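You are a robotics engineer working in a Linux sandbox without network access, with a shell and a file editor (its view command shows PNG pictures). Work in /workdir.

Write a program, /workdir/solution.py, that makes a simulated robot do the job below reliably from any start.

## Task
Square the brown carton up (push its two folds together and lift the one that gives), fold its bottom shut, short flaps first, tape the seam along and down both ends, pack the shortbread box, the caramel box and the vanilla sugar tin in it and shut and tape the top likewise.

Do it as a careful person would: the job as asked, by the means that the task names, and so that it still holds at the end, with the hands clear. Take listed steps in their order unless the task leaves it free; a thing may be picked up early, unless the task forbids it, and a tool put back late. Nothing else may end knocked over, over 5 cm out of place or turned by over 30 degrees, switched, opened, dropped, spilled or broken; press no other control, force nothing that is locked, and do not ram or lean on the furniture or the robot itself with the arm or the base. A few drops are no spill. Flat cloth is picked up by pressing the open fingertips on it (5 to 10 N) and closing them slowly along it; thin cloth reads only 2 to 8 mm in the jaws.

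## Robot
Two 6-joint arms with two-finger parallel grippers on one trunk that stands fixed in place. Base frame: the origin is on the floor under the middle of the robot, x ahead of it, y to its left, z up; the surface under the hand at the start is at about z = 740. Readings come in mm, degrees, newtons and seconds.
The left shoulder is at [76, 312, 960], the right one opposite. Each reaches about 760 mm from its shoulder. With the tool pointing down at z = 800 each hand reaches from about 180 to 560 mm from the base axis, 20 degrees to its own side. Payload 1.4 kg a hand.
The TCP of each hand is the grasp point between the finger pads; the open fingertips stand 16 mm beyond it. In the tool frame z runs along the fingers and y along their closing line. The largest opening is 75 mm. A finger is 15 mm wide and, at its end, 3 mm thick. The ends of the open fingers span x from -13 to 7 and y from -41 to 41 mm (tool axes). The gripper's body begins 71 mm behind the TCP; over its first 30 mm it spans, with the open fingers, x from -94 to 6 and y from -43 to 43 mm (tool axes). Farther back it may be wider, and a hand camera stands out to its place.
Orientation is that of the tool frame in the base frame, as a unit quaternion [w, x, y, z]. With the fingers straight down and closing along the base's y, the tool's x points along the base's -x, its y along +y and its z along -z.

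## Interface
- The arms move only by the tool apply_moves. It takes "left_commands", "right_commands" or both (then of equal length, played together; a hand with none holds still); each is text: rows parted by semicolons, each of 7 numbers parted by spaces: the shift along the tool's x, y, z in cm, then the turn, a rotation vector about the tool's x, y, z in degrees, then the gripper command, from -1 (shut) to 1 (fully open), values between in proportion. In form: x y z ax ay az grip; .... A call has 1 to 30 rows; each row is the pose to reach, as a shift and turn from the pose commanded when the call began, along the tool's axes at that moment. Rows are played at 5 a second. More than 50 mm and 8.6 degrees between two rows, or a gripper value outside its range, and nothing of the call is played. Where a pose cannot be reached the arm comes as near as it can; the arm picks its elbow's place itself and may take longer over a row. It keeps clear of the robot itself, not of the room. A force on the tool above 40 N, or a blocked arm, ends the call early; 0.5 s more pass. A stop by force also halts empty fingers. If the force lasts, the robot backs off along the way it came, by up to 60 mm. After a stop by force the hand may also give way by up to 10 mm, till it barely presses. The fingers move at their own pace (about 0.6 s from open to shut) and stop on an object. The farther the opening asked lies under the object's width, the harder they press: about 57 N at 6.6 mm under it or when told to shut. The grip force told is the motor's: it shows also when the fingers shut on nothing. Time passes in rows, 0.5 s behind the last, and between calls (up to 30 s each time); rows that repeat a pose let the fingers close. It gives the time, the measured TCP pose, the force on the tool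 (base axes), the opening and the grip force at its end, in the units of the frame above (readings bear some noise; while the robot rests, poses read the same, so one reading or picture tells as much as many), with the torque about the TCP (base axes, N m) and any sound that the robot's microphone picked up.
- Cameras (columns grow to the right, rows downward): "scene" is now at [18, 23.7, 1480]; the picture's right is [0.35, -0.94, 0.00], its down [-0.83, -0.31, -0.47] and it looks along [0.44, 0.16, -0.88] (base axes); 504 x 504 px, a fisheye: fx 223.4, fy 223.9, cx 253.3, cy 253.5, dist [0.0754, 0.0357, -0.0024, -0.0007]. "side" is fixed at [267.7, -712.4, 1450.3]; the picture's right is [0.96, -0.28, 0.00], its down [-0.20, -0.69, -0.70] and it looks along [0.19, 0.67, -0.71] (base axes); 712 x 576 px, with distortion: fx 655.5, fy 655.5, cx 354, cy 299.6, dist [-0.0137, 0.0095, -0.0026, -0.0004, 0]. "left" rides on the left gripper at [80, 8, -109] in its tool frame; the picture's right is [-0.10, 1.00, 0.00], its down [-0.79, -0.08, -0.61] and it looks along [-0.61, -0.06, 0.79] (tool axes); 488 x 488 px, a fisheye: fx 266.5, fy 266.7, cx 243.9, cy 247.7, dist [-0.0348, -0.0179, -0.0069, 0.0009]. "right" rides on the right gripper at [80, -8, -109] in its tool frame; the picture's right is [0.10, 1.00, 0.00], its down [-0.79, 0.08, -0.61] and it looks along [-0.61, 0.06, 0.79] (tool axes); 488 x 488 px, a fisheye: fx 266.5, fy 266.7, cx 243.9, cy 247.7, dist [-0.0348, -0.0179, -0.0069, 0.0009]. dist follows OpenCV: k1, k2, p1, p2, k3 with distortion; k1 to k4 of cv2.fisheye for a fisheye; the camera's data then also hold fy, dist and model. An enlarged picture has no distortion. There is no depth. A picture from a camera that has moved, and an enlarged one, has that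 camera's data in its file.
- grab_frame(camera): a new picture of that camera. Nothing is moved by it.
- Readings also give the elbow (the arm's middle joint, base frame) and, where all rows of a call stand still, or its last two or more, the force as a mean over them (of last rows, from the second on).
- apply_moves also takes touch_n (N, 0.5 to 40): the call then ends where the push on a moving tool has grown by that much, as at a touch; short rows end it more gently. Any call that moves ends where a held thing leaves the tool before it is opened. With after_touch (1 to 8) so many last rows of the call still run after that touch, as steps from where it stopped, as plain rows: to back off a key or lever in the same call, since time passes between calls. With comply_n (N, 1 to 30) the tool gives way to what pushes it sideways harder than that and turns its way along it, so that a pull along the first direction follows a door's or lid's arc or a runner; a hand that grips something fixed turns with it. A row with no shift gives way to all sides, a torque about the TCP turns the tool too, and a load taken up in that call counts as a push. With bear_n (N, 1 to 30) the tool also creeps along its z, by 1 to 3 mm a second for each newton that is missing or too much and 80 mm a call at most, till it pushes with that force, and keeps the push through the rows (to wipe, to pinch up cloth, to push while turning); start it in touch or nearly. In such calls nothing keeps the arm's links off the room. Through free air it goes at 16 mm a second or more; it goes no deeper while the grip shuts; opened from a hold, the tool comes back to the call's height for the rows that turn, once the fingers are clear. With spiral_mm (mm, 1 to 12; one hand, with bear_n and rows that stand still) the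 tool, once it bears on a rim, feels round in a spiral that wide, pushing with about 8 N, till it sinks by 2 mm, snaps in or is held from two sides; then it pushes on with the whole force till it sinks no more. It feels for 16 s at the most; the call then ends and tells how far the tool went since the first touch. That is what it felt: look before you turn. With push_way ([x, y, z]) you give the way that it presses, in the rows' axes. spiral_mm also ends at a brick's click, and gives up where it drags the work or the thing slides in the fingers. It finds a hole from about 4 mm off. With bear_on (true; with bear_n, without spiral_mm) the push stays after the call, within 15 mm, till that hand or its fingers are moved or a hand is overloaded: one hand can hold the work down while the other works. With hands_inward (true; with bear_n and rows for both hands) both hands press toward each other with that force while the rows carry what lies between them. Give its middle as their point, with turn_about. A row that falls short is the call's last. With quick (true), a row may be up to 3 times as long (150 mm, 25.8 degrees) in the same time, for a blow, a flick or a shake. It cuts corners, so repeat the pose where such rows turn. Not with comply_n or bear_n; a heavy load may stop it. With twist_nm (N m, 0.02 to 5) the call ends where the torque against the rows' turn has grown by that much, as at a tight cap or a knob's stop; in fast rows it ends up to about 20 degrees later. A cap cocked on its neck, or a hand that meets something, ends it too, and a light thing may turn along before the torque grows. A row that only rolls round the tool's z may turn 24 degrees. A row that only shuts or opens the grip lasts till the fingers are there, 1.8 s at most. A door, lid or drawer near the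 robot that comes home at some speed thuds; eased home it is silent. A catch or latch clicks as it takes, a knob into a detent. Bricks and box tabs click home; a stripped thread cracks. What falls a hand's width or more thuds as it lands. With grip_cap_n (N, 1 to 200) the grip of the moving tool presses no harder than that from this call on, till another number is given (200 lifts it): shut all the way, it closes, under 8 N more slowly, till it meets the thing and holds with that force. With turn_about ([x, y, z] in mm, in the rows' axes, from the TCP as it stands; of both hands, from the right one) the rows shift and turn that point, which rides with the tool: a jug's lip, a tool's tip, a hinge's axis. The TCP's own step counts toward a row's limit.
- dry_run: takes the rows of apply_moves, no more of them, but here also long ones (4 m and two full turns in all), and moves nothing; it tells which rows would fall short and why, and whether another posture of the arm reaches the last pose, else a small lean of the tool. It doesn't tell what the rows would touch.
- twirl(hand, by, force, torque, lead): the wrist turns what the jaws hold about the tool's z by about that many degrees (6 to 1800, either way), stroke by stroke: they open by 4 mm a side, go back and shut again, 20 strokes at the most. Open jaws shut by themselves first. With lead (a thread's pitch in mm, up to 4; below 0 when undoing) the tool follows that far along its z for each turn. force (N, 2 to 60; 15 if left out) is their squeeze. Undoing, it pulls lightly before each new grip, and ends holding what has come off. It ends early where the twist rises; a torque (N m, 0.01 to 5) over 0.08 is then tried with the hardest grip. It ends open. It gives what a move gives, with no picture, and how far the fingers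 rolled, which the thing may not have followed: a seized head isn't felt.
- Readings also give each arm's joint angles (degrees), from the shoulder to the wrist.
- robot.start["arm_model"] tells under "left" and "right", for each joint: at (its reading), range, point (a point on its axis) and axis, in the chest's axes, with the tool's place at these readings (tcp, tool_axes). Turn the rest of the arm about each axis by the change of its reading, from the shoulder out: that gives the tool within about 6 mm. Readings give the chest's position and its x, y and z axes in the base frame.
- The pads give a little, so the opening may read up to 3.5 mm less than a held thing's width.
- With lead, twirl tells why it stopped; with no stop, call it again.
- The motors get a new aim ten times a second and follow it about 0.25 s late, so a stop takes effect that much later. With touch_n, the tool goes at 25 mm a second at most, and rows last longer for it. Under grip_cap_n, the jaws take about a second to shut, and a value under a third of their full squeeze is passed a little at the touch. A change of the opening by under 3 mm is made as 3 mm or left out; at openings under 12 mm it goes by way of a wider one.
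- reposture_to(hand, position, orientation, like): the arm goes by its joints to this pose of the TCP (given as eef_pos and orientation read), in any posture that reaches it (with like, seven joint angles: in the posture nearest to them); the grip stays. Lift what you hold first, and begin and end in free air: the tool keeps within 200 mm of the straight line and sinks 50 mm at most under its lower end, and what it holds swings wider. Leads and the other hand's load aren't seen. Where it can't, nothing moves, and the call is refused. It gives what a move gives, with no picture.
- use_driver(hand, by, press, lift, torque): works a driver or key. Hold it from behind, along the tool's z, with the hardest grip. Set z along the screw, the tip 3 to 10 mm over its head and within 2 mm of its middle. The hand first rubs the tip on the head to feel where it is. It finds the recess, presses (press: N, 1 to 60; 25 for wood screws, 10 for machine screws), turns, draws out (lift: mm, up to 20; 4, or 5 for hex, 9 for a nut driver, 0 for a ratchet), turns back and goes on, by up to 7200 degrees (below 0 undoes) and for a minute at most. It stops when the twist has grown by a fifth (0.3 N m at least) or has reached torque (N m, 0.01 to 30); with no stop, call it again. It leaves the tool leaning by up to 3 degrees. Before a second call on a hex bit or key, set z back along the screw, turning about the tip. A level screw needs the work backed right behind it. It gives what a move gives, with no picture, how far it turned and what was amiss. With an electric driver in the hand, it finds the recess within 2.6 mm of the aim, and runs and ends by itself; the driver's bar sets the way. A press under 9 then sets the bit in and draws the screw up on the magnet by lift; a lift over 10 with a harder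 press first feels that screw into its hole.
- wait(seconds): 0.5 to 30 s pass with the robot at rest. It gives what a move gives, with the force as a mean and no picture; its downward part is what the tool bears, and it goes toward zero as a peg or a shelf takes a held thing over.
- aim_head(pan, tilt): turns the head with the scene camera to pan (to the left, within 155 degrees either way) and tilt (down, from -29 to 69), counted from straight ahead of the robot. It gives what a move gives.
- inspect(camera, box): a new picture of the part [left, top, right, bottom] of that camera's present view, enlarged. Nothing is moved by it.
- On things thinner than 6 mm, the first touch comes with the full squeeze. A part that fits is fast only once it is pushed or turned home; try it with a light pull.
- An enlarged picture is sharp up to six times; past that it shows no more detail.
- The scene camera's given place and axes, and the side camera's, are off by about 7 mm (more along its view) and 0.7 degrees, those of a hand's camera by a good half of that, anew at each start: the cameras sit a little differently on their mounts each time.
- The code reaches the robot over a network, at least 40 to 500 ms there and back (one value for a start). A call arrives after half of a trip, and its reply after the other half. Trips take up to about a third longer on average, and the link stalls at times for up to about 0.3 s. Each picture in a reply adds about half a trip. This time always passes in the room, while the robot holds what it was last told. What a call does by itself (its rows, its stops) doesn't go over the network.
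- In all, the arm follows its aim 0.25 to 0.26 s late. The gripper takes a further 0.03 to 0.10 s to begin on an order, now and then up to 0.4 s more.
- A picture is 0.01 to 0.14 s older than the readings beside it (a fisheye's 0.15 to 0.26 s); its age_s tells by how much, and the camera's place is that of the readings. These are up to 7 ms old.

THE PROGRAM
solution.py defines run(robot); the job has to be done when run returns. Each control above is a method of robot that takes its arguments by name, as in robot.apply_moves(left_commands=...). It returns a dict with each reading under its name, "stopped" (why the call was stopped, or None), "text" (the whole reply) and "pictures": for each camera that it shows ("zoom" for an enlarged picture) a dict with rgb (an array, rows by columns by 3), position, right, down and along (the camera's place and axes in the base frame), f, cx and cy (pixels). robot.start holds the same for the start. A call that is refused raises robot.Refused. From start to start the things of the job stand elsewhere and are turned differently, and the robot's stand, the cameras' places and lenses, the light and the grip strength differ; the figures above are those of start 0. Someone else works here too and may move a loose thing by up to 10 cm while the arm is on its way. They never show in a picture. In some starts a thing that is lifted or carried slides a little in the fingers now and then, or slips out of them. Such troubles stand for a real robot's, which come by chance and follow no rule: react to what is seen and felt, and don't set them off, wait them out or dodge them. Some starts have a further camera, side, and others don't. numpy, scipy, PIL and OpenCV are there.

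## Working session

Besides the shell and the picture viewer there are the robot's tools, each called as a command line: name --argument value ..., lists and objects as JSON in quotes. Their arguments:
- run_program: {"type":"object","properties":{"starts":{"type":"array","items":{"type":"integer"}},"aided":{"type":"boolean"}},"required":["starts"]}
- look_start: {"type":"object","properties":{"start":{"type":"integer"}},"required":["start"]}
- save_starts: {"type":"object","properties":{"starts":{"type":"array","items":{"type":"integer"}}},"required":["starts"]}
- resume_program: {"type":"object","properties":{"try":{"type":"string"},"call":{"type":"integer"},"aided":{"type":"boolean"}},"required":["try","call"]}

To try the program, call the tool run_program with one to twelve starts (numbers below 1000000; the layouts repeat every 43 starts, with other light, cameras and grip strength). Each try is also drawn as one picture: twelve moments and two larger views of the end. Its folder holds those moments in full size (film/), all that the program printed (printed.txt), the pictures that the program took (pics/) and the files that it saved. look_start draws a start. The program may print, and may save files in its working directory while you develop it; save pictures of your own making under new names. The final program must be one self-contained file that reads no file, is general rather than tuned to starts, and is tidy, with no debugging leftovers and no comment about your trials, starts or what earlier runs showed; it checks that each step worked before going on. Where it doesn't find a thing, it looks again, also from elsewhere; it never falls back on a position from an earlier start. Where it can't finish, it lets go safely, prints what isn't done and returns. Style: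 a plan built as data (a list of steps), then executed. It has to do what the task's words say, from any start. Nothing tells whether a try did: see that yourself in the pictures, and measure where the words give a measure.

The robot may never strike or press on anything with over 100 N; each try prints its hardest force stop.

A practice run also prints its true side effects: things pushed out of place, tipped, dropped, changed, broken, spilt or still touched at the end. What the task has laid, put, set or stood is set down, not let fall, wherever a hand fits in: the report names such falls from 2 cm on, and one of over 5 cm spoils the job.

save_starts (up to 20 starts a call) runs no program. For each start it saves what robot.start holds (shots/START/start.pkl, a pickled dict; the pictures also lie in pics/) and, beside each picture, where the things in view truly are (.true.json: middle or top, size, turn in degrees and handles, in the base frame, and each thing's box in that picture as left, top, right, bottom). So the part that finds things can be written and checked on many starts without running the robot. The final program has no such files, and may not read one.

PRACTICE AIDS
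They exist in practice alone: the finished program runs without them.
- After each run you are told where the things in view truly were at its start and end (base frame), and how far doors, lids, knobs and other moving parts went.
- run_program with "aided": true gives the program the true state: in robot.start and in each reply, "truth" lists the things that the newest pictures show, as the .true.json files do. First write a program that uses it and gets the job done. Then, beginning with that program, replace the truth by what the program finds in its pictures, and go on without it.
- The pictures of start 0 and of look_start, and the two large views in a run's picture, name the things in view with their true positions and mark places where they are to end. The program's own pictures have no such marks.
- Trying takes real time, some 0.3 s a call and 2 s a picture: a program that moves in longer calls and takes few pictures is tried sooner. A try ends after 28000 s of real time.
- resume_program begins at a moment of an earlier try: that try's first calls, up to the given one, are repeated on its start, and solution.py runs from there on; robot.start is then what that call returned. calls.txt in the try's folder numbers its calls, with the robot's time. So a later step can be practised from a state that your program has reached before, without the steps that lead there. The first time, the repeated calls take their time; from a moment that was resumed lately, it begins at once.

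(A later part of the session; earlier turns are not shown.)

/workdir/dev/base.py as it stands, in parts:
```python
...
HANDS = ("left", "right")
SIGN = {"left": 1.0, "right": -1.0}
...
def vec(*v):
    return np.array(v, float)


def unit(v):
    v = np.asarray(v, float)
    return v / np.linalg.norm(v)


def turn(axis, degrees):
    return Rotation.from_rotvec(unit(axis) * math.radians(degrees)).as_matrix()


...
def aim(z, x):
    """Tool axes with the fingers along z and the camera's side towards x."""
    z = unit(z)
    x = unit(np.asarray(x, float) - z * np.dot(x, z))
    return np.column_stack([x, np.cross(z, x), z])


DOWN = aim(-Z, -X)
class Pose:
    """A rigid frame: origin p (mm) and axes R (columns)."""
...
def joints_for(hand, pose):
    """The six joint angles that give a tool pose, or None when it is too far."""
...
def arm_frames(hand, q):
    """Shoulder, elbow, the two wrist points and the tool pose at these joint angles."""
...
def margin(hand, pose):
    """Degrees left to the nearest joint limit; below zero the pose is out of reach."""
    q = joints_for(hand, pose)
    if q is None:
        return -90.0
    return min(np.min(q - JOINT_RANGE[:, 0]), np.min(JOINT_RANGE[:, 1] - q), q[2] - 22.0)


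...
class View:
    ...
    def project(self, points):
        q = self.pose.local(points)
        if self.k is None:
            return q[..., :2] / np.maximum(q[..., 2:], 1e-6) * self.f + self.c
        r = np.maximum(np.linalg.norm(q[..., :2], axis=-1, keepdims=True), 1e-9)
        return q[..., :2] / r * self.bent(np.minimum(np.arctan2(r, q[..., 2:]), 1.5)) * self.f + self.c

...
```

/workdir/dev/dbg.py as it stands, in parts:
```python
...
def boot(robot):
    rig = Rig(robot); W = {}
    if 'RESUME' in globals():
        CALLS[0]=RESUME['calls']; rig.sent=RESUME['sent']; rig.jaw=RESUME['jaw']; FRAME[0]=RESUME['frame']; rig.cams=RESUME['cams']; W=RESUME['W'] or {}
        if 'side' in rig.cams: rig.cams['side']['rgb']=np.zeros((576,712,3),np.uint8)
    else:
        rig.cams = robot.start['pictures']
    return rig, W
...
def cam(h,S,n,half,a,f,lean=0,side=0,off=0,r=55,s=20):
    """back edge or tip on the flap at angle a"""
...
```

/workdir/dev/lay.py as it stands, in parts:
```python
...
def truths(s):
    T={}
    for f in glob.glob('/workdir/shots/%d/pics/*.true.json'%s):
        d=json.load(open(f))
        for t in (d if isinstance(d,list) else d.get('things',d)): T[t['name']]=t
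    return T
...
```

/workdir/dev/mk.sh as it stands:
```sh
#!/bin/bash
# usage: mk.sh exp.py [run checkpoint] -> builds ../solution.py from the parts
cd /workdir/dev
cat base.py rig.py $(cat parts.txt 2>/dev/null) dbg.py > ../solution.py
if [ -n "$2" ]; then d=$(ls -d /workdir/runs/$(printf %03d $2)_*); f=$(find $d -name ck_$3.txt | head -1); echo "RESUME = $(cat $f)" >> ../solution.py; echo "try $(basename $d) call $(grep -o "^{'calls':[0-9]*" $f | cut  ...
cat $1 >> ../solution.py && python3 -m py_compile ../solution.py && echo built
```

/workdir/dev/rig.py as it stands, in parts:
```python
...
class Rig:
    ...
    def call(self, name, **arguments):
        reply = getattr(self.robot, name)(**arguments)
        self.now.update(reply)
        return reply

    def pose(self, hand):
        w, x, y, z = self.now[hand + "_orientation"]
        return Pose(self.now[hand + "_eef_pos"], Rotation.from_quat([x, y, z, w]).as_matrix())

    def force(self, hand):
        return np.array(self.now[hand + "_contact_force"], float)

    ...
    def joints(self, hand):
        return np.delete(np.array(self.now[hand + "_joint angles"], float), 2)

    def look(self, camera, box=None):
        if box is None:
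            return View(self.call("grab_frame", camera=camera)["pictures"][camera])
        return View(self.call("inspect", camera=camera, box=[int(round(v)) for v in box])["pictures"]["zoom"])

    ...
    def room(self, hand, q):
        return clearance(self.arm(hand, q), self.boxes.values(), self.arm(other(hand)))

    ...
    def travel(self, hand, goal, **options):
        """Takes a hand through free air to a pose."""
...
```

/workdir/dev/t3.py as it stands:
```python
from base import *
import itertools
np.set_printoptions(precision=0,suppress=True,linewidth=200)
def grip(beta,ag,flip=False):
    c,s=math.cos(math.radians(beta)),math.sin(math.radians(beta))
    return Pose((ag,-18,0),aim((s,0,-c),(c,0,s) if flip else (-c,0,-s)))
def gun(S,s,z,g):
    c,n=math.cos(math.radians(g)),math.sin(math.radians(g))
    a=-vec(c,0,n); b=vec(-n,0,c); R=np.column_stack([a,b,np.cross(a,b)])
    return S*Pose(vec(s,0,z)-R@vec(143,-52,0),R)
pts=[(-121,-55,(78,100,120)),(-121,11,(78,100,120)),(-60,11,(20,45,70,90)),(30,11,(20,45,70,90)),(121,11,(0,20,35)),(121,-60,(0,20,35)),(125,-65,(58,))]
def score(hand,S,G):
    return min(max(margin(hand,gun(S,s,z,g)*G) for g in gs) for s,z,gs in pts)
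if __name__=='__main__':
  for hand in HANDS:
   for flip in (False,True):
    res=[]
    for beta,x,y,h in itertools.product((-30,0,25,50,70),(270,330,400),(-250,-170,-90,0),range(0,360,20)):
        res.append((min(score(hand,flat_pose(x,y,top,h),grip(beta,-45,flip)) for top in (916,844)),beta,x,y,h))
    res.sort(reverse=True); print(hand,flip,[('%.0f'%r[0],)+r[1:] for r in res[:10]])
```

```bash
cd /workdir; for r in 021 025 031 034 036 039; do echo "=== $r"; d=$(ls -d runs/${r}_*); awk '/^def run/{f=1} f' $d/solution.py; done
```

```text
=== 021
def run(robot):
    rig,W=boot(robot)
    T = truth(rig)
    C = carton_truth(T); FRAME[0]=C
    def tip(y, z, lean, x=0):
        R = C.R @ turn(X, lean) @ DOWN
        return Pose(C.at(x, y, z) - 16 * R[:, 2], R)
    rig.call('aim_head', pan=-10, tilt=58); rig.look('scene')
    rig.grip(0,'left','right',rows=1)
    L,Rr=-35,0
    rig.swing_to(left=tip(128,130,L), right=tip(-276,130,Rr))
    rig.move(left=tip(128,25,L), right=tip(-276,25,Rr))
    zs={}
    for h,y,l in (('left',128,L),('right',-276,Rr)):
        rig.go(h,tip(y,-15,l),step=4,touch_n=4)
        zs[h]=C.local(rig.pose(h).at(0,0,16))[2]
    zl,zr=zs['left']-1,zs['right']-1; print(zl,zr)
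    e=C.R[:,1]
    for f,a,l in ((0,0,0),(5,0,0),(15,4,0),(26,8,0),(20,15,0),(8,28,0),(4,45,0),(3,60,-3),(3,75,-6),(2,85,-9),(2,95,-10)):
        r=152
        y=-113-r*math.cos(math.radians(a))+3*(a==0); z=zr+(r-22*a/90)*math.sin(math.radians(a))
        rig.move(left=pressing('left',tip(107+a/15,zl,L),-f*e), right=pressing('right',tip(y,z,l),f*e),step=8,swing=2.5,hold=0)
        if a in(8,15,45,95): show(rig,'%d/%d'%(f,a),['right'],st=True)
    rig.go('right',[tip(-170,zr+135,0),tip(-200,zr+135,0),tip(-240,zr+160,10)],step=10); state(rig,'free')
    W.update(zl=zl,zr=zr); ck(rig,'sq',W)
    rig.grip(50,'right',rows=1)
    def cr(a,sh=0,dy=0,dz=0,f=0,v=0):
        y=-111-150*math.cos(math.radians(a))-sh; z=zr+150*math.sin(math.radians(a))+5
        return pressing('right',tip(y+23+dy,z-10+dz,25),f*e-v*Z)
    rig.go('right',[cr(39,0,-40,50),cr(39,0,-25,0),cr(39)],step=10); show(rig,'in',['right'],st=True)
    for a,sh,f,v in ((55,25,2,1),(70,60,2,2),(85,100,1.5,3),(95,125,1,4)):
        rig.move(right=cr(a,sh,f=f,v=v),left=pressing('left',tip(113-sh,zl+2,L),-(f+v*0.6)*e),step=8); show(rig,'%d'%a,st=True)
    rig.go('left',[tip(30,40,L),tip(200,200,L)]); state(rig,'left off')
    for a,f,v in ((110,1,5),(125,0.5,4),(140,0,3),(150,0,3)):
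        rig.go('right',cr(a,125,f=f,v=v),step=8); show(rig,'%d'%a,['right'],st=True)
    rig.go('right',[cr(a,125,dz=5) for a in (140,125,110,100)]+[cr(95,125,dz=25),cr(90,125,dy=-10,dz=70)],step=8); state(rig,'free')
    ck(rig,'square',W)
    zoom(rig,'scene',C.at(0,-100,50),480)
=== 025
def run(robot):
    rig,W=boot(robot); C=FRAME[0]; zl,zr=W['zl'],W['zr']; e=C.R[:,1]; L=-35
    def tip(y, z, lean, x=0):
        R = C.R @ turn(X, lean) @ DOWN
        return Pose(C.at(x, y, z) - 16 * R[:, 2], R)
    rig.look('scene')
    def cr(a,sh=0,out=0,f=0,n=0):
        l=np.interp(a,[50,95],[0,-42]); s,c=math.sin(math.radians(a)),math.cos(math.radians(a))
        Q=C.at(0,-112-sh-150*c,zr+4+150*s)
        R=C.R@turn(X,l)@DOWN
        P=Pose(Q-R@vec(0,7+out,-14),R)
        force=C.R@(f*vec(0,s,c)+n*vec(0,c,-s))
        return pressing('right',P,force,Q)
    rig.move(right=[cr(33,0,25).moved(60*Z),cr(33,0,25),cr(33,0,5)],left=[tip(116,zl+4,L)],step=12); show(rig,'in',st=True)
    for a,sh,f,n in ((50,10,1.5,0),(70,50,2.5,0),(88,100,3,1),(98,100,3,5)):
        rig.move(right=cr(a,sh,f=f,n=n),left=pressing('left',tip(111-sh,zl+4,L),-(f/math.sin(math.radians(a))+0.5)*e),step=8); show(rig,'%d'%a,st=True)
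    if truth(rig)['left wall']['now']<80: return
    rig.go('left',[tip(60,40,L),tip(200,220,L)]); state(rig,'left off')
    for a,f,n in ((110,3,5),(125,3,4),(140,3,2),(150,3,0)):
        rig.go('right',cr(a,100,f=f,n=n),step=8); show(rig,'%d'%a,['right'],st=True)
    rig.go('right',[cr(a,100,f=f) for a,f in ((135,2),(120,1),(105,0),(90,0))]+[cr(85,100,out=40)],step=8); state(rig,'free')
    ck(rig,'square',W)
=== 031
def run(robot):
    rig,W=boot(robot)
    rig.look('scene'); K=ktruth(rig); FRAME[0]=Pose()
    c,s=math.cos(math.radians(35)),math.sin(math.radians(35))
    H=Pose((0,76,-103),aim((-s,0,c),(c,0,s)))
    rig.grip(50,'left',rows=1)
    rig.go('right',[rig.sent['right'].moved(60*Z)])
    rig.boxes['carton']=(K,vec(112,79,127)); rig.travel('right',Pose((300,-320,1000),DOWN))
    A=(K*H).turned(K.R[:,0],15)
    rig.travel('left',A.moved(-60*K.R[:,2]))
    rig.go('left',A,step=12)
    def at(phi,clear,yaw=-6,end=(350,-20)):
        s,c=math.sin(math.radians(phi)),math.cos(math.radians(phi))
        p=K.p[:2]+(vec(*end)-K.p[:2])*max(0,phi-20)/70+K.R[:2,2]*25*(90-phi)/70
        return Pose((*p,740+125.5*s+77*c+clear),turn(Z,yaw*max(0,phi-20)/70)@turn(K.R[:,0],phi)@K.R)
    rig.grip(0,'left',rows=4)
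    rig.go('left',[at(*a)*H for a in ((20,0),(45,5),(70,10),(90,10),(90,-3))],step=12,swing=5); P=at(90,0)
    rig.grip(30,'left'); rig.go('left',(P*H).along(0,0,-60),step=15); rig.look('scene'); kerr(rig,P,'stood')
    S=struth(rig); rig.boxes['carton']=(ktruth(rig),vec(112,79,127)); print(S)
    rig.grip(0,'left','right',rows=1)
    ck(rig,'stood',dict(S=S))
    def sf(h,a,l,r=58,f=0):
        n=S.R[:,0]*SIGN[h]; R=turn(np.cross(Z,n),l)@aim(-Z,n)
        P=poke(S,(SIGN[h],0),108,a,r,R)
        return pressing(h,P,-f*(n*math.cos(math.radians(a))+Z*math.sin(math.radians(a))))
    for h in HANDS: rig.travel(h,sf(h,-25,55))
    for a,l,f in ((0,55,0),(20,55,2),(45,50,3),(70,45,3),(90,45,3),(110,35,3),(130,22,3)):
        rig.move(left=sf('left',a,l,f=f),right=sf('right',a,l,f=f),step=8); show(rig,str(a),st=True)
    zoom(rig,'scene',S.p,400)
    for way in ((110,35),(90,45)),((60,45),(30,50),(-10,55)):
        rig.move(**{h:[sf(h,*w) for w in way] for h in HANDS},step=10); show(rig,'back',st=True)
    rig.call('wait',seconds=10); rig.look('scene'); state(rig,'10s')
    ck(rig,'shorts',dict(S=S))
=== 034
def run(robot):
    rig,W=boot(robot); S=W['S']; rig.boxes['carton']=(S.moved(-50*Z),vec(112,79,127))
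    rig.look('scene')
    for h in ('left','right'):
        rig.travel(h,back(S,h,0,5,25,up=22))
        for a,l,f in ((3,5,1),(20,10,5),(45,18,6),(68,20,6),(90,20,6.5)):
            rig.go(h,back(S,h,a,l,25,f),step=6); show(rig,str(a),[h],st=True)
        rig.go(h,[back(S,h,60,20,25),back(S,h,30,10,25,up=15),back(S,h,0,5,25,up=22)],step=12); state(rig,'back')
        rig.travel(h,Pose((300,SIGN[h]*260,1000),DOWN)); rig.look('scene')
    ck(rig,'half',dict(S=S))
    S=struth(rig); print(S)
    def RS(h,l=35):
        n=S.R[:,0]*SIGN[h]; return turn(Y,-10)@turn(np.cross(Z,n),l)@aim(-Z,n)
    def sf(h,a,f=0,r=55,out=0,l=35): return arc(h,S,(SIGN[h],0),110,a,r,RS(h,l),f,out=out)
    for h in HANDS: rig.travel(h,sf(h,10,r=90))
    rig.move(**{h:[sf(h,35,r=50)] for h in HANDS},step=12)
    for a,f,l in ((65,2.5,35),(90,5,35),(110,5.5,30),(125,5.5,25),(135,6,25),(140,7,25)):
        rig.move(**{h:sf(h,a,f,50,l=l) for h in HANDS},step=7); show(rig,str(a),st=True)
    rig.move(**{h:[sf(h,110,0,50,l=30),sf(h,80,0,50),sf(h,0,0,70,out=25)] for h in HANDS},step=12); state(rig,'back')
    ck(rig,'shorts',dict(S=S))
    zoom(rig,'scene',S.p,400)
=== 036
def run(robot):
    rig,W=boot(robot); rig.look('scene'); S=struth(rig); rig.boxes['carton']=(S.moved(-50*Z),vec(112,79,127))
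    rig.travel('right',Pose((300,-300,1000),DOWN))
    h='left'
    rig.travel(h,nearflap(S,h,0,5,up=22))
    for a,l,f in ((3,5,1),(20,10,7),(45,18,8),(68,20,8),(90,20,10),(95,20,14)):
        rig.go(h,nearflap(S,h,a,l,f),step=6); show(rig,str(a),[h],st=True)
    rig.go(h,[nearflap(S,h,60,20),nearflap(S,h,30,10,up=15),nearflap(S,h,0,5,up=22)],step=12); state(rig,'back')
    rig.travel('left',Pose((300,260,1000),DOWN)); rig.look('scene'); S=struth(rig)
    h='right'
    rig.travel(h,farflap(S,h,0,48,up=22))
    for a,l,f in ((3,48,1),(20,48,7),(45,45,8),(68,45,8),(90,45,10),(95,45,14)):
        rig.go(h,farflap(S,h,a,l,f),step=6); show(rig,str(a),[h],st=True)
    rig.go(h,[farflap(S,h,60,45),farflap(S,h,30,45,up=15),farflap(S,h,10,45,up=22)],step=12); state(rig,'back')
    rig.travel('right',Pose((300,-300,1000),DOWN)); rig.look('scene'); S=struth(rig); print(S)
    ck(rig,'longs',dict(S=S))
    zoom(rig,'scene',S.p,350); zoom(rig,'side',S.p,350)
=== 039
def run(robot):
    rig,W=boot(robot); S=W['S']; rig.boxes['carton']=(S.moved(-50*Z),vec(112,79,110))
    def nip(S,h,out,f=0):
        n=S.R[:,0]*SIGN[h]; R=turn(Y,-15)@turn(np.cross(Z,n),60)@aim(-Z,n)
        return arc(h,S,(SIGN[h],0),112,0,-100,R,f,out=out)
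    S2=flat_pose(440,-110,916.5,112)
    print([round(margin(h,nip(s,h,0))) for s in (S,S2) for h in HANDS])
    for h in HANDS: rig.travel(h,nip(S,h,30))
    rig.move(**{h:nip(S,h,-3,4) for h in HANDS},step=8)
    rig.move(**{h:[nip(S.blend(S2,t),h,-3,4) for t in (.25,.5,.75,1)] for h in HANDS},step=10)
    rig.move(**{h:nip(S2,h,30) for h in HANDS},step=8)
    rig.boxes['carton']=(S2.moved(-50*Z),vec(112,79,110))
    rig.travel('left',Pose((300,260,1000),DOWN))
    rig.travel('right',Pose((250,-520,950),DOWN))
    rig.look('scene'); S=struth(rig); print(S,S.yaw); state(rig)
    P=flat_pose(395,-393,778,1); G=ggrip(15,-55,False)
    rig.grip(55,'right',rows=1)
    rig.travel('right',(P*G).moved(80*Z))
    rig.go('right',P*G,step=15); rig.grip(0,'right',rows=5)
    P2=P.turned(Z,55,P.at(43,6,0)).moved(vec(-10,-15,0))
    rig.go('right',[(P.blend(P2,t)*G).moved(30*Z) for t in (0,.5,1)]+[P2*G],step=12)
    rig.grip(55,'right'); rig.go('right',(P2*G).moved(80*Z)); rig.look('scene')
    P=gun_truth(rig); G=ggrip(15,-48); print(P,P.yaw,margin('right',P*G))
    rig.boxes['gun']=(P,vec(155,62,29))
    rig.travel('right',(P*G).moved(70*Z)); del rig.boxes['gun']
    rig.go('right',P*G,step=15); rig.grip(0,'right',rows=5); print(gun_err(rig,G))
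    rig.carried['right']=gun_balls(G)
    rig.go('right',gcmd(P.moved(80*Z),G),step=15); print(gun_err(rig,G))
    rig.travel('right',gcmd(gunat(S,-160,-45,85),G)); rig.look('scene'); gshow(rig,S,G,'pre'); state(rig)
    ck(rig,'gun',dict(S=S,G=G,P=P))
    zoom(rig,'side',S.at(-100,0,0),400)
```

```bash
cd /workdir; for r in 040 046 047 048 051; do echo "=== $r"; d=$(ls -d runs/${r}_*); awk '/^def run/{f=1} f' $d/solution.py; done; cat dev/t11.py; cat dev/off.py dev/lay.py
```

```text
=== 040
def run(robot):
    rig,W=boot(robot); S,G=W['S'],W['G']; rig.boxes['carton']=(S.moved(-50*Z),vec(112,79,110)); rig.carried['right']=gun_balls(G); e=S.R[:,0]
    FRAME[0]=S
    rig.look('scene')
    rig.grip(56,'left',rows=1); print(margin('left',holdp(S,60,75,0)))
    rig.travel('left',holdp(S,60,75,0))
    for z,f,o in ((45,0,56),(25,8,44),(8,15,30),(4,18,24)):
        rig.jaw['left']=o/37.5-1; rig.go('left',holdp(S,60,z,f),step=6); show(rig,'hold',['left'],st=True)
    ck(rig,'held',W)
    def go(s,z,g,fz=0,fx=0,**k):
        rig.go('right',gcmd(gunat(S,s,z,g),G,-fz*Z+fx*e),**k); gshow(rig,S,G,'%d,%d'%(s,z))
    go(-140,-45,85,step=8)
    go(-124,-45,85,0,4,step=4,hold=2); state(rig)
    zoom(rig,'side',S.at(-100,0,-20),250)
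    go(-124,-20,85,0,4,step=5)
    go(-124,0,85,0,4,step=5)
    go(-118,14,80,2,2,step=5)
    go(-100,15,75,6,1,step=5); state(rig)
    go(-60,15,75,8,2,step=6)
    go(-20,15,75,8,2,step=6); state(rig)
    zoom(rig,'side',S.at(-80,0,-20),250)
    ck(rig,'begun',W)
=== 046
def run(robot):
    rig,W=boot(robot); S,G=W['S'],W['G']; rig.carried['right']=gun_balls(G); e=S.R[:,0]
    rig.boxes['carton']=(S.moved(-80*Z),vec(112,79,95))
    rig.look('scene')
    def go(s,z,g,fz=0,fx=0,**k):
        rig.go('right',gcmd(gunat(S,s,z,g),G,-fz*Z+fx*e),**k); gshow(rig,S,G,'%d,%d'%(s,z))
    go(-140,-50,110,step=8)
    G=regrip(rig,G); W['G']=G
    go(-140,-55,110,step=8)
    go(-123,-55,110,0,4,step=4,hold=1)
    go(-123,-5,105,0,4,step=5)
    go(-122,12,95,0,2,step=5)
    go(-110,22,85,0,0,step=5)
    go(-98,19,80,1,0,step=5)
    go(-92,16,80,5,1,step=5)
    go(-55,16,80,7,1,step=5)
    zoom(rig,'side',S.at(-80,0,0),200); state(rig)
    ck(rig,'begun',W)
    rig.go('left',[holdp(S,60,6,5),holdp(S,70,15,0)],step=10); state(rig,'lifted')
    rig.go('left',[holdp(S,150,70,0)],step=15); rig.travel('left',Pose((350,380,950),DOWN)); rig.look('scene'); state(rig)
    ck(rig,'solo',W)
    for s,g in ((-20,65),(20,50),(60,40),(100,35)):
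        go(s,16,g,7,1,step=5); state(rig)
    zoom(rig,'side',S.at(0,0,0),330); state(rig)
    ck(rig,'along',W)
=== 047
def run(robot):
    rig,W=boot(robot); S,G=W['S'],W['G']; rig.carried['right']=gun_balls(G); e=S.R[:,0]
    rig.boxes['carton']=(S.moved(-80*Z),vec(112,79,95))
    def go(s,z,g,fz=0,fx=0,**k):
        rig.go('right',gcmd(gunat(S,s,z,g),G,-fz*Z+fx*e),**k); gshow(rig,S,G,'%d,%d'%(s,z))
    E=eye('left',vec(400,330,830),S.at(110,0,-30)); print(E,margin('left',E))
    rig.go('left',rig.sent['left'].moved(80*Y)); rig.travel('left',E); rig.look('scene')
    G=regrip(rig,G); W['G']=G; gshow(rig,S,G)
    go(112,17,35,1,0,step=5)
    go(128,5,32,0,0,step=5)
    go(126,-10,32,0,0,step=5); state(rig)
    go(118,-20,32,0,0,step=5); state(rig)
    go(116,-55,32,0,0,step=5); state(rig)
    zoom(rig,'left',S.at(110,0,-30),220)
    ck(rig,'down',W)
    for g in (42,52,62,72): 
        go(120,-58,g,step=5)
    state(rig)
    zoom(rig,'left',S.at(110,0,-30),220)
    go(150,-70,72,step=5); go(170,30,60,step=10)
    zoom(rig,'left',S.at(110,0,-30),220); state(rig)
    ck(rig,'cut',W)
=== 048
def run(robot):
    rig,W=boot(robot); S,G=W['S'],W['G']; rig.carried['right']=gun_balls(G); e=S.R[:,0]
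    rig.look('scene')
    def go(s,z,g,fz=0,fx=0,**k):
        rig.go('right',gcmd(gunat(S,s,z,g),G,-fz*Z+fx*e),**k); gshow(rig,S,G,'%d,%d'%(s,z))
    for g in (90,100,110,118,126,134,142,150):
        go(-55,16,g,4,0,step=5)
        if 'snap' in rig.now['text']: break
    zoom(rig,'side',S.at(-80,0,0),200); state(rig)
    go(-55,50,g); go(-55,60,90)
    zoom(rig,'side',S.at(-80,0,0),200); state(rig)
=== 051
def run(robot):
    rig,W=boot(robot); rig.look('scene'); S=struth(rig); rig.boxes['carton']=(S.moved(-50*Z),vec(112,79,127))
    def RS(h,l=35):
        n=S.R[:,0]*SIGN[h]; return turn(Y,-10)@turn(np.cross(Z,n),l)@aim(-Z,n)
    def sf(h,a,f=0,r=55,out=0,l=35): return arc(h,S,(SIGN[h],0),110,a,r,RS(h,l),f,out=out)
    K=('lb','rb')
    for h in HANDS: rig.travel(h,sf(h,10,r=90))
    rig.move(**{h:[sf(h,35,r=50)] for h in HANDS},step=12)
    for wait in (0,0,20,30):
        rig.move(**{h:[sf(h,a,f,50,l=l) for a,f,l in ((65,2.5,35),(90,5,35),(110,5.5,30),(122,5.5,27))] for h in HANDS},step=7); state(rig,'bent',keys=K)
        if wait: rig.call('wait',seconds=wait); rig.look('scene'); state(rig,'held',keys=K)
        rig.move(**{h:[sf(h,100,0,50,l=30),sf(h,70,0,50),sf(h,40,0,50)] for h in HANDS},step=12); state(rig,'back',keys=K)
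    rig.move(**{h:[sf(h,0,0,70,out=25)] for h in HANDS},step=12)
    rig.travel('right',Pose((300,-300,1000),DOWN)); rig.look('scene'); S=struth(rig); state(rig)
    ck(rig,'seventy',dict(S=S))
    h='left'
    rig.travel(h,nearflap(S,h,0,5,up=22))
    for a,l,f in ((3,5,1),(20,10,7),(45,18,8),(68,20,8),(90,20,10)):
        rig.go(h,nearflap(S,h,a,l,f),step=6); show(rig,str(a),[h],st=True)
        if a==45 and truth(rig)['front bottom flap']['now']<12: break
from base import *
from t3 import grip,gun
from t8 import carried,other
import itertools,pickle
from multiprocessing import Pool
def sep(A,B):
    return (np.linalg.norm(A[0][:,None,:,None]-B[0][None,:,None],axis=-1)-A[1][:,None]-B[1][None]).min((2,3)).min(1)
def hold1(S,s,pitch,yaw,cam):
    R=S.R@turn(Z,yaw)@turn(Y,90-pitch)@aim(-Z,X*cam); return Pose(S.at(s,0,6)-R@vec(0,0,16),R)
def ev(r):
    (hand,beta,flip,x,y,h),m,gs=r; o=other(hand); G=grip(beta,-48,flip); balls=np.vstack([hand_balls(22),carried(G)]); res=[]
    for top in (916,844):
        S=flat_pose(x,y,top,h); box=[(S.moved(-100*Z),vec(111,77,90))]
        def best(path,cands):
            q=[joints_for(hand,gun(S,*p)*G) for p in path]
            if any(k is None for k in q): return (-99,None)
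            B=arm_balls(hand,np.array(q),balls)
            c=[(k,P,margin(o,P)) for k,P in cands]; c=[k for k in c if k[2]>8]
            if not c: return (-99,None)
            A=arm_balls(o,np.array([joints_for(o,k[1]) for k in c]),hand_balls(24))
            d=np.minimum(sep(A,B),clearance((A[0][:,6:],A[1][6:]),box)+40); i=d.argmax(); return d[i],c[i][0]
        a=best([(-135,-55,gs[0]),(-122,11,max(gs[1],95)),(-70,16,95)],[(k,hold1(S,*k)) for k in itertools.product((30,85),(35,50,65,80,100,120),(-45,-25,0,25,45),(1,-1))])
        c=[]
        for s,t,lean,az,ro in itertools.product((-85,0),(-50,50),(15,40,60),range(0,360,45),range(0,360,60)):
            R=S.R@turn(Z,az)@turn(Y,lean)@turn(Z,ro)@DOWN; c.append(((s,t,lean,az,ro),Pose(S.at(s,t,6)-R@vec(0,0,16),R)))
        b=best([(115,16,35),(122,-55,35),(122,-55,57)],c)
        res+=[a,b]
    return r[0],m,res
if __name__=='__main__':
    R=[r for r in pickle.load(open('/tmp/R.pkl','rb')) if r[1]>12]
    O=Pool().map(ev,R,5); O.sort(key=lambda o:-min(k[0] for k in o[2])); pickle.dump(O,open('/tmp/O.pkl','wb'))
    for hand in HANDS:
      for a,m,res in [o for o in O if o[0][0]==hand][:14]: print(a,round(m),[(round(d),k) for d,k in res])
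import json,glob,os,sys
from base import *
from PIL import Image, ImageDraw
np.set_printoptions(precision=1,suppress=True,linewidth=200)
def rundir(n): return glob.glob('/workdir/runs/%03d_*'%n)[0]
def load(path):
    d=json.load(open(path[:-4]+'.json')); d['rgb']=np.array(Image.open(path).convert('RGB')); return View(d)
def pic(n,k,cam='*'): return load(glob.glob(rundir(n)+'/pics/%03d_%s.png'%(k,cam))[0])
def rect(v,frame,xs,ys,scale=2,grid=20):
    """rectify on frame's xy plane; image right=+x, down=+y"""
    gx,gy=np.meshgrid(np.arange(xs[0],xs[1],1/scale),np.arange(ys[0],ys[1],1/scale))
    im=Image.fromarray(v.sample(frame.at(np.stack([gx,gy,0*gx],-1))))
    d=ImageDraw.Draw(im,'RGBA')
    if grid:
        for x in range(int(math.ceil(xs[0]/grid))*grid,int(xs[1]),grid):
            d.line([((x-xs[0])*scale,0),((x-xs[0])*scale,im.height)],fill=(0,255,255,160 if x==0 else 60)); d.text(((x-xs[0])*scale+2,0),str(x),fill=(255,255,0))
        for y in range(int(math.ceil(ys[0]/grid))*grid,int(ys[1]),grid):
            d.line([(0,(y-ys[0])*scale),(im.width,(y-ys[0])*scale)],fill=(0,255,255,160 if y==0 else 60)); d.text((0,(y-ys[0])*scale+1),str(y),fill=(255,255,0))
    return im
def sheet(ims,cols=3,out='/tmp/a.png'):
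    ims=[Image.fromarray(i) if isinstance(i,np.ndarray) else i for i in ims]
    w=max(i.width for i in ims); h=max(i.height for i in ims)
    W=Image.new('RGB',(w*min(cols,len(ims)),h*((len(ims)+cols-1)//cols)))
    for k,i in enumerate(ims): W.paste(i,(w*(k%cols),h*(k//cols)))
    W.save(out)
import json,glob,sys
from base import *
def truths(s):
    T={}
    for f in glob.glob('/workdir/shots/%d/pics/*.true.json'%s):
        d=json.load(open(f))
        for t in (d if isinstance(d,list) else d.get('things',d)): T[t['name']]=t
    return T
def cframe(T):
    if 'brown carton' in T:
        c=T['brown carton']; return flat_pose(*c['centre'][:2],740,wrap(c['yaw']+90,180))
    for n,dy in (('brown carton left wall',35),('brown carton back wall',-150),('brown carton right wall',-185)):
        if n in T:
            c=T[n]; yaw=math.degrees(math.atan2(-c['axis'][1],-c['axis'][0])); F=flat_pose(*c['centre'][:2],740,yaw); return F.along(0,-dy,0)
if __name__=='__main__':
  for s in range(20):
    T=truths(s); C=cframe(T)
    if C is None: print(s,list(T)); continue
    def corners(t):
        F=flat_pose(*t['centre'],t['yaw']); return C.local(F.at([[a*t['size'][0]/2,b*t['size'][1]/2,0] for a in(-1,1) for b in(-1,1)]))
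    o='%d c(%.0f %.0f) y%.0f'%(s,*C.p[:2],C.yaw)
    for n in('sweets board','tape board','red tape gun'):
        if n in T: k=corners(T[n]); o+=' | %s x%.0f..%.0f y%.0f..%.0f'%(n[:5],k[:,0].min(),k[:,0].max(),k[:,1].min(),k[:,1].max())
    k=[corners(T[n])[:,1].min() for n in('shortbread box','caramel box','vanilla sugar tin') if n in T]
    print(o,'goods y>%.0f'%min(k))
```

View /workdir/start0/pics/000_side.png

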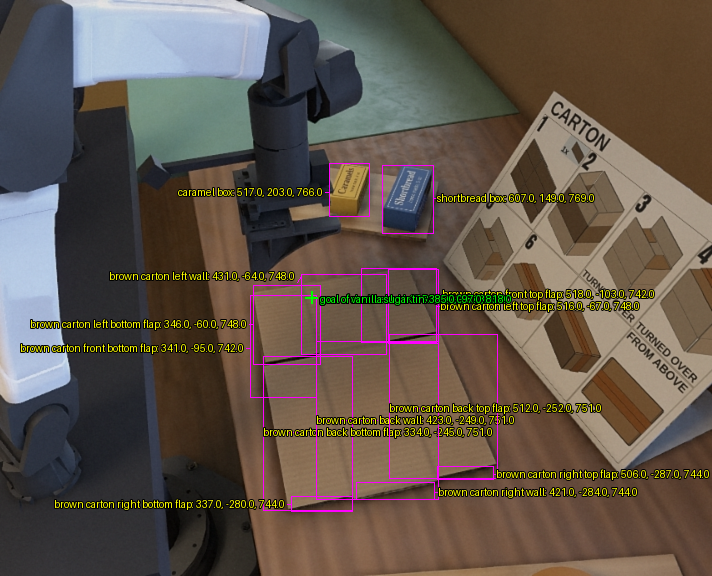

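View /workdir/start0/pics/000_scene.png

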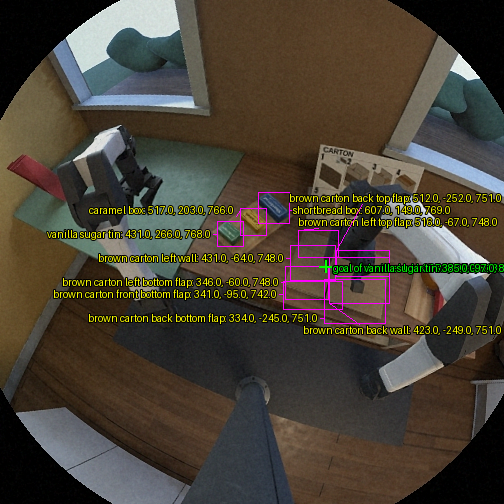

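```bash
cd /workdir; ls runs/050_start14 runs/050_start14/pics | head -40; cat dev/t10.py dev/t3.py dev/t8.py dev/sheet.py; for s in 0 9 14; do python3 - <<EOF
import sys; sys.path.insert(0,'/workdir/dev')
from lay import *
T=truths($s)
for k,v in T.items():
    if 'flap' in k or 'wall' in k: continue
    print($s,k,{a:b for a,b in v.items() if a not in('name','box')})
EOF
done
```

```text
runs/050_start14:
calls.txt
ck_cut.txt
film
film.png
pics
printed.txt
solution.py

runs/050_start14/pics:
207_zoom.json
207_zoom.png
208_scene.json
208_scene.png
216_left.json
216_left.png
217_zoom.json
217_zoom.png
222_left.json
222_left.png
223_zoom.json
223_zoom.png
224_zoom.json
224_zoom.png
from base import *
from t3 import grip,gun
from t8 import carried,other
import itertools,pickle
from multiprocessing import Pool
P1=[(-122,-55,(102,115,130)),(-122,11,(90,105,120)),(-60,16,(60,80,100)),(30,16,(30,50,70)),(115,16,(25,40)),(122,-55,(25,40)),(122,-55,(57,))]
def ev(a):
    hand,beta,flip,x,y,h=a; G=grip(beta,-48 if flip else -80,flip); balls=np.vstack([hand_balls(22),carried(G)]); out=[]
    for top in (916,844):
        S=flat_pose(x,y,top,h)
        for s,z,gs in P1:
            m,g=max((margin(hand,gun(S,s,z,g)*G),g) for g in gs)
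            if m<4: return None
            c,r=arm_balls(hand,joints_for(hand,gun(S,s,z,g)*G),balls)
            tr=(np.linalg.norm(c[...,:2],axis=-1)-45-r).min(); lb=(np.linalg.norm(c[...,:2]-arm_base(other(hand))[:2],axis=-1)-60-r).min()
            if min(tr,lb)<15: return None
            out.append((m,g))
    return a,min(o[0] for o in out),[o[1] for o in out]
if __name__=='__main__':
    A=list(itertools.product(HANDS,(-30,-15,0,15,30,45),(True,False),(330,380,430,480),range(-240,201,55),range(0,360,15)))
    R=[r for r in Pool().map(ev,A,200) if r]; pickle.dump(R,open('/tmp/R.pkl','wb')); print(len(A),len(R))
    for hand in HANDS:
      for flip in (True,False):
        for h in range(0,360,15):
            k=sorted([r for r in R if r[0][0]==hand and r[0][5]==h and r[0][2]==flip],key=lambda r:-r[1])
            if k: print(hand,flip,h,len(k),[(round(r[1]),r[0][1],r[0][3],r[0][4]) for r in k[:5]])
from base import *
import itertools
np.set_printoptions(precision=0,suppress=True,linewidth=200)
def grip(beta,ag,flip=False):
    c,s=math.cos(math.radians(beta)),math.sin(math.radians(beta))
    return Pose((ag,-18,0),aim((s,0,-c),(c,0,s) if flip else (-c,0,-s)))
def gun(S,s,z,g):
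    c,n=math.cos(math.radians(g)),math.sin(math.radians(g))
    a=-vec(c,0,n); b=vec(-n,0,c); R=np.column_stack([a,b,np.cross(a,b)])
    return S*Pose(vec(s,0,z)-R@vec(143,-52,0),R)
pts=[(-121,-55,(78,100,120)),(-121,11,(78,100,120)),(-60,11,(20,45,70,90)),(30,11,(20,45,70,90)),(121,11,(0,20,35)),(121,-60,(0,20,35)),(125,-65,(58,))]
def score(hand,S,G):
    return min(max(margin(hand,gun(S,s,z,g)*G) for g in gs) for s,z,gs in pts)
if __name__=='__main__':
  for hand in HANDS:
   for flip in (False,True):
    res=[]
    for beta,x,y,h in itertools.product((-30,0,25,50,70),(270,330,400),(-250,-170,-90,0),range(0,360,20)):
        res.append((min(score(hand,flat_pose(x,y,top,h),grip(beta,-45,flip)) for top in (916,844)),beta,x,y,h))
    res.sort(reverse=True); print(hand,flip,[('%.0f'%r[0],)+r[1:] for r in res[:10]])
from base import *
from t3 import grip,gun
import itertools
def gun_balls():
    b=[(a,-18,0,17) for a in range(-140,-10,25)]+[(43+32*math.cos(t),6+32*math.sin(t),c,24) for t in np.arange(8)*math.pi/4 for c in(-8,8)]+[(a,bb,c,14) for a,bb in((100,-35),(125,-35),(140,-49)) for c in(-16,16)]
    return np.array(b,float)
def carried(G):
    b=gun_balls(); return np.c_[G.local(b[:,:3]),b[:,3]]
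pts=[(-121,-55,82),(-121,11,80),(-60,11,70),(0,11,60),(60,11,45),(121,11,32),(121,-55,32),(125,-60,58)]
def ev(hand,S,G):
    ps=[gun(S,*p)*G for p in pts]; m=[margin(hand,p) for p in ps]
    if min(m)<-20: return min(m),0,m
    q=np.array([joints_for(hand,p) for p in ps])
    c,r=arm_balls(hand,q,np.vstack([hand_balls(22),carried(G)]))
    tr=(np.linalg.norm(c[...,:2],axis=-1)-45-r).min()
    lb=(np.linalg.norm(c[...,:2]-arm_base(other(hand))[:2],axis=-1)-50-r).min()
    return min(m),min(tr,lb),m
def other(h): return 'left' if h=='right' else 'right'
if __name__=='__main__':
  for flip,beta in ((True,0),(True,15),(True,30),(False,-25),(False,0),(False,25)):
    G=grip(beta,-45 if beta>=0 else -80,flip); print('flip',flip,'beta',beta)
    for x in (360,420,480):
        o='  x%d'%x
        for y in (-200,-120,-40):
            res=[(min(ev('right',flat_pose(x,y,top,h),G)[0] for top in(916,844)),ev('right',flat_pose(x,y,916,h),G)[1],h) for h in range(90,200,15)]
            o+=' | y%d '%y+' '.join('%d:%.0f/%.0f'%(h,m,t) for m,t,h in res if m>5 and t>10)
        print(o)
#!/usr/bin/env python3
"""sheet.py [run|last] [first] [count] [cols] [width] : contact sheet of a run's pictures -> /tmp/a.png ; prints printed.txt with -p"""
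import sys,glob,os
from PIL import Image, ImageDraw
a=sys.argv[1:]
run=sorted(glob.glob('/workdir/runs/*'),key=lambda p:int(os.path.basename(p).split('_')[0]))[-1] if not a or a[0]=='last' else glob.glob('/workdir/runs/%03d_*'%int(a[0]))[0]
files=[f for f in sorted(glob.glob(run+'/pics/*.png')) if not os.path.basename(f).startswith('000_')]
files=[f for f in files if not os.environ.get('Z') or 'zoom' in f]
sel=a[1] if len(a)>1 else ':'
if ':' in sel:
    lo,hi=sel.split(':'); files=files[int(lo) if lo else None:int(hi) if hi else None]
else:
    files=[f for n in sel.split(',') for f in files if int(os.path.basename(f).split('_')[0])==int(n)]
cols=int(a[2]) if len(a)>2 else 3
w=int(a[3]) if len(a)>3 else 520
ims=[Image.open(f).convert('RGB') for f in files]
h=max(int(w*i.height/i.width) for i in ims)
W=Image.new('RGB',(w*min(cols,len(ims)),h*((len(ims)+cols-1)//cols)))
for k,(f,i) in enumerate(zip(files,ims)):
    i=i.resize((w,int(w*i.height/i.width)),Image.LANCZOS); ImageDraw.Draw(i).text((3,3),os.path.basename(f),fill=(255,255,0))
    W.paste(i,(w*(k%cols),h*(k//cols)))
W.save('/tmp/a.png'); print(run,len(ims),W.size)
0 brown carton {'centre': [430.0, -99.0, 742.0], 'size': [220.0, 101.0, 4.0], 'yaw': -92.0, 'tilt': 0, 'foot_top_z': [740.0, 743.0]}
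0 shortbread box {'centre': [607.0, 149.0, 769.0], 'size': [130.0, 55.0, 40.0], 'yaw': 58.0, 'tilt': 0, 'foot_top_z': [749.0, 789.0]}
0 brown carton inside {'top': [385.0, -97.0, 818.0], 'size': [208.0, 138.0], 'yaw': -92.0}
0 caramel box {'centre': [517.0, 203.0, 766.0], 'size': [100.0, 50.0, 35.0], 'yaw': 62.0, 'tilt': 0, 'foot_top_z': [749.0, 784.0]}
0 vanilla sugar tin {'centre': [431.0, 266.0, 768.0], 'size': [85.0, 55.0, 38.0], 'yaw': 66.0, 'tilt': 0, 'foot_top_z': [749.0, 787.0]}
9 brown carton {'centre': [302.0, -102.0, 742.0], 'size': [220.0, 101.0, 4.0], 'yaw': -77.0, 'tilt': 0, 'foot_top_z': [740.0, 743.0]}
9 shortbread box {'centre': [515.0, 267.0, 769.0], 'size': [130.0, 55.0, 40.0], 'yaw': 124.0, 'tilt': 0, 'foot_top_z': [749.0, 789.0]}
9 brown carton inside {'top': [259.0, -112.0, 818.0], 'size': [208.0, 138.0], 'yaw': -77.0}
9 caramel box {'centre': [429.0, 205.0, 766.0], 'size': [100.0, 50.0, 35.0], 'yaw': 128.0, 'tilt': 0, 'foot_top_z': [749.0, 784.0]}
9 vanilla sugar tin {'centre': [337.0, 152.0, 768.0], 'size': [85.0, 55.0, 38.0], 'yaw': 133.0, 'tilt': 0, 'foot_top_z': [749.0, 787.0]}
9 sweets board {'centre': [429.0, 205.0, 744.0], 'size': [165.0, 300.0, 9.0], 'yaw': 128.0, 'tilt': 0, 'foot_top_z': [740.0, 749.0]}
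14 brown carton {'centre': [395.0, -8.0, 742.0], 'size': [220.0, 101.0, 4.0], 'yaw': -102.0, 'tilt': 0, 'foot_top_z': [740.0, 743.0]}
14 shortbread box {'centre': [574.0, 362.0, 769.0], 'size': [130.0, 55.0, 40.0], 'yaw': 119.0, 'tilt': 0, 'foot_top_z': [749.0, 789.0]}
14 brown carton inside {'top': [352.0, 1.0, 818.0], 'size': [208.0, 138.0], 'yaw': -102.0}
14 caramel box {'centre': [483.0, 309.0, 766.0], 'size': [100.0, 50.0, 35.0], 'yaw': 123.0, 'tilt': 0, 'foot_top_z': [749.0, 784.0]}
14 vanilla sugar tin {'centre': [387.0, 264.0, 768.0], 'size': [85.0, 55.0, 38.0], 'yaw': 127.0, 'tilt': 0, 'foot_top_z': [749.0, 787.0]}
14 sweets board {'centre': [483.0, 309.0, 744.0], 'size': [165.0, 300.0, 9.0], 'yaw': 123.0, 'tilt': 0, 'foot_top_z': [740.0, 749.0]}
14 red tape gun {'centre': [395.0, -393.0, 778.0], 'size': [307.0, 125.0, 58.0], 'yaw': 1.0, 'tilt': 0, 'foot_top_z': [749.0, 807.0], 'handles': [[302.0, -412.0, 778.0]]}
14 tape board {'centre': [407.0, -396.0, 744.0], 'size': [190.0, 350.0, 9.0], 'yaw': -94.0, 'tilt': 0, 'foot_top_z': [740.0, 749.0]}
```

```bash
cd /workdir/dev; python3 lay.py; ls ../runs/046_start14 ../runs/046_start14/pics
```

```text
0 c(430 -99) y-2 goods y>184
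1 c(507 -4) y-9 | sweet x-260..71 y163..396 | tape  x-170..212 y-568..-310 | red t x-155..175 y-545..-335 goods y>221
2 c(352 -149) y-2 | sweet x-83..223 y137..312 | red t x-156..163 y-441..-285 goods y>157
3 c(449 -110) y-6 | sweet x-147..181 y186..410 goods y>215
4 c(493 -157) y11 goods y>137
5 c(456 -8) y5 | sweet x-50..141 y158..471 goods y>175
6 c(470 -106) y8 | sweet x-129..71 y153..471 goods y>169
7 c(426 -4) y-6 goods y>188
8 c(486 -108) y8 goods y>146
9 c(302 -102) y13 | sweet x22..364 y132..409 goods y>189
10 c(485 -54) y-3 | sweet x-135..75 y136..458 goods y>152
11 c(506 -106) y-9 goods y>167
12 c(398 -155) y0 | sweet x-172..114 y128..470 goods y>171
13 c(491 -152) y6 goods y>224
14 c(395 -8) y-12 | sweet x-144..185 y164..493 | tape  x-94..279 y-495..-259 | red t x-84..244 y-472..-281 goods y>216
15 c(353 -156) y-2 goods y>203
16 c(498 -105) y0 goods y>189
17 c(450 -98) y-15 | sweet x-97..217 y175..366 goods y>210
18 c(425 -105) y-9 goods y>179
19 c(483 -49) y-26 | sweet x-232..102 y186..429 goods y>217
../runs/046_start14:
calls.txt
ck_along.txt
ck_begun.txt
ck_solo.txt
film
film.png
pics
printed.txt
solution.py

../runs/046_start14/pics:
172_scene.json
172_scene.png
183_zoom.json
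183_zoom.png
187_scene.json
187_scene.png
192_zoom.json
192_zoom.png
```

View /workdir/runs/046_start14/film.png

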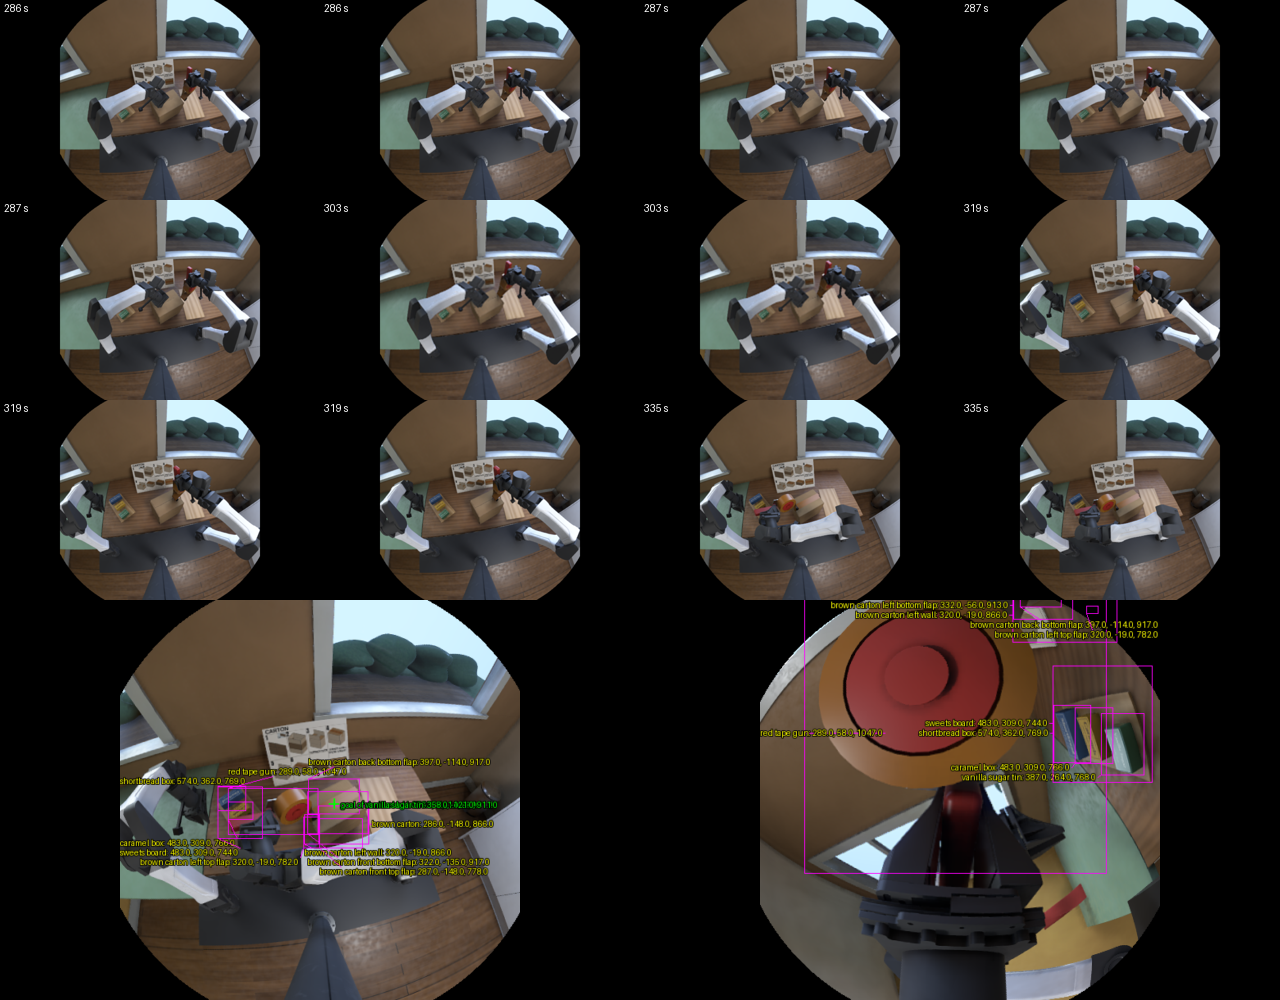

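```bash
cd /workdir/dev; cat > e.py <<'EOF'
def run(robot):
    import pickle
    rig,W=boot(robot); rng=np.random.default_rng(1); D=[]
    rig.boxes['stuff']=(Pose((450,0,780)),vec(300,700,40)); rig.boxes['leaf']=(Pose((800,0,850)),vec(220,600,150))
    def keep(cam,v):
        D.append(dict(cam=cam,pose=(v.pose.p,v.pose.R),f=v.f,c=v.c,k=v.k,truth=rig.now['truth'],q={h:rig.joints(h) for h in HANDS},
            tcp={h:(rig.pose(h).p,rig.pose(h).R) for h in HANDS},sent={h:joints_for(h,rig.sent[h]) for h in HANDS},head=rig.now['head pan, tilt'],F={h:(rig.force(h),rig.now[h+'_wrist_torque']) for h in HANDS}))
    park={h:Pose((200,SIGN[h]*560,1000),turn(Z,SIGN[h]*60)@DOWN) for h in HANDS}
    for h in HANDS: rig.travel(h,park[h])
    for pan,tilt in ((0,58),(-30,58),(30,58),(0,40),(0,68)):
        rig.call('aim_head',pan=pan,tilt=tilt); keep('scene',rig.look('scene'))
    rig.call('aim_head',pan=0,tilt=58); v=rig.look('scene')
    for p in ((450,-120,740),(450,260,740),(420,-440,740)):
        uv=v.project(vec(*p)); rig.look('scene',[uv[0]-80,uv[1]-80,uv[0]+80,uv[1]+80])
    for h in HANDS:
        n=0
        while n<22:
            q=rng.uniform((-30,-30,40,-75,25,-105),(75,60,150,80,155,105))
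            P=arm_frames(h,q)[4]; cam=P*Pose((80,8*SIGN[h],-109),aim((-.61,-.06*SIGN[h],.79),(.79,0,.61)))
            d=vec(450,SIGN[h]*40,750)-cam.p
            if margin(h,P)<8 or unit(d)@cam.R[:,2]<.85 or np.linalg.norm(d)>480 or rig.room(h,q)[0]<30 or np.abs(joints_for(h,P)-q).max()>1: continue
            try: rig.travel(h,P)
            except Trouble as e: print(e); continue
            rig.call('wait',seconds=0.5); keep(h,rig.look(h)); n+=1
        rig.travel(h,park[h])
    pickle.dump(D,open('cal.pkl','wb')); print(len(D), D[8]['truth'][0])
EOF
./mk.sh e.py
```

```text
built
```

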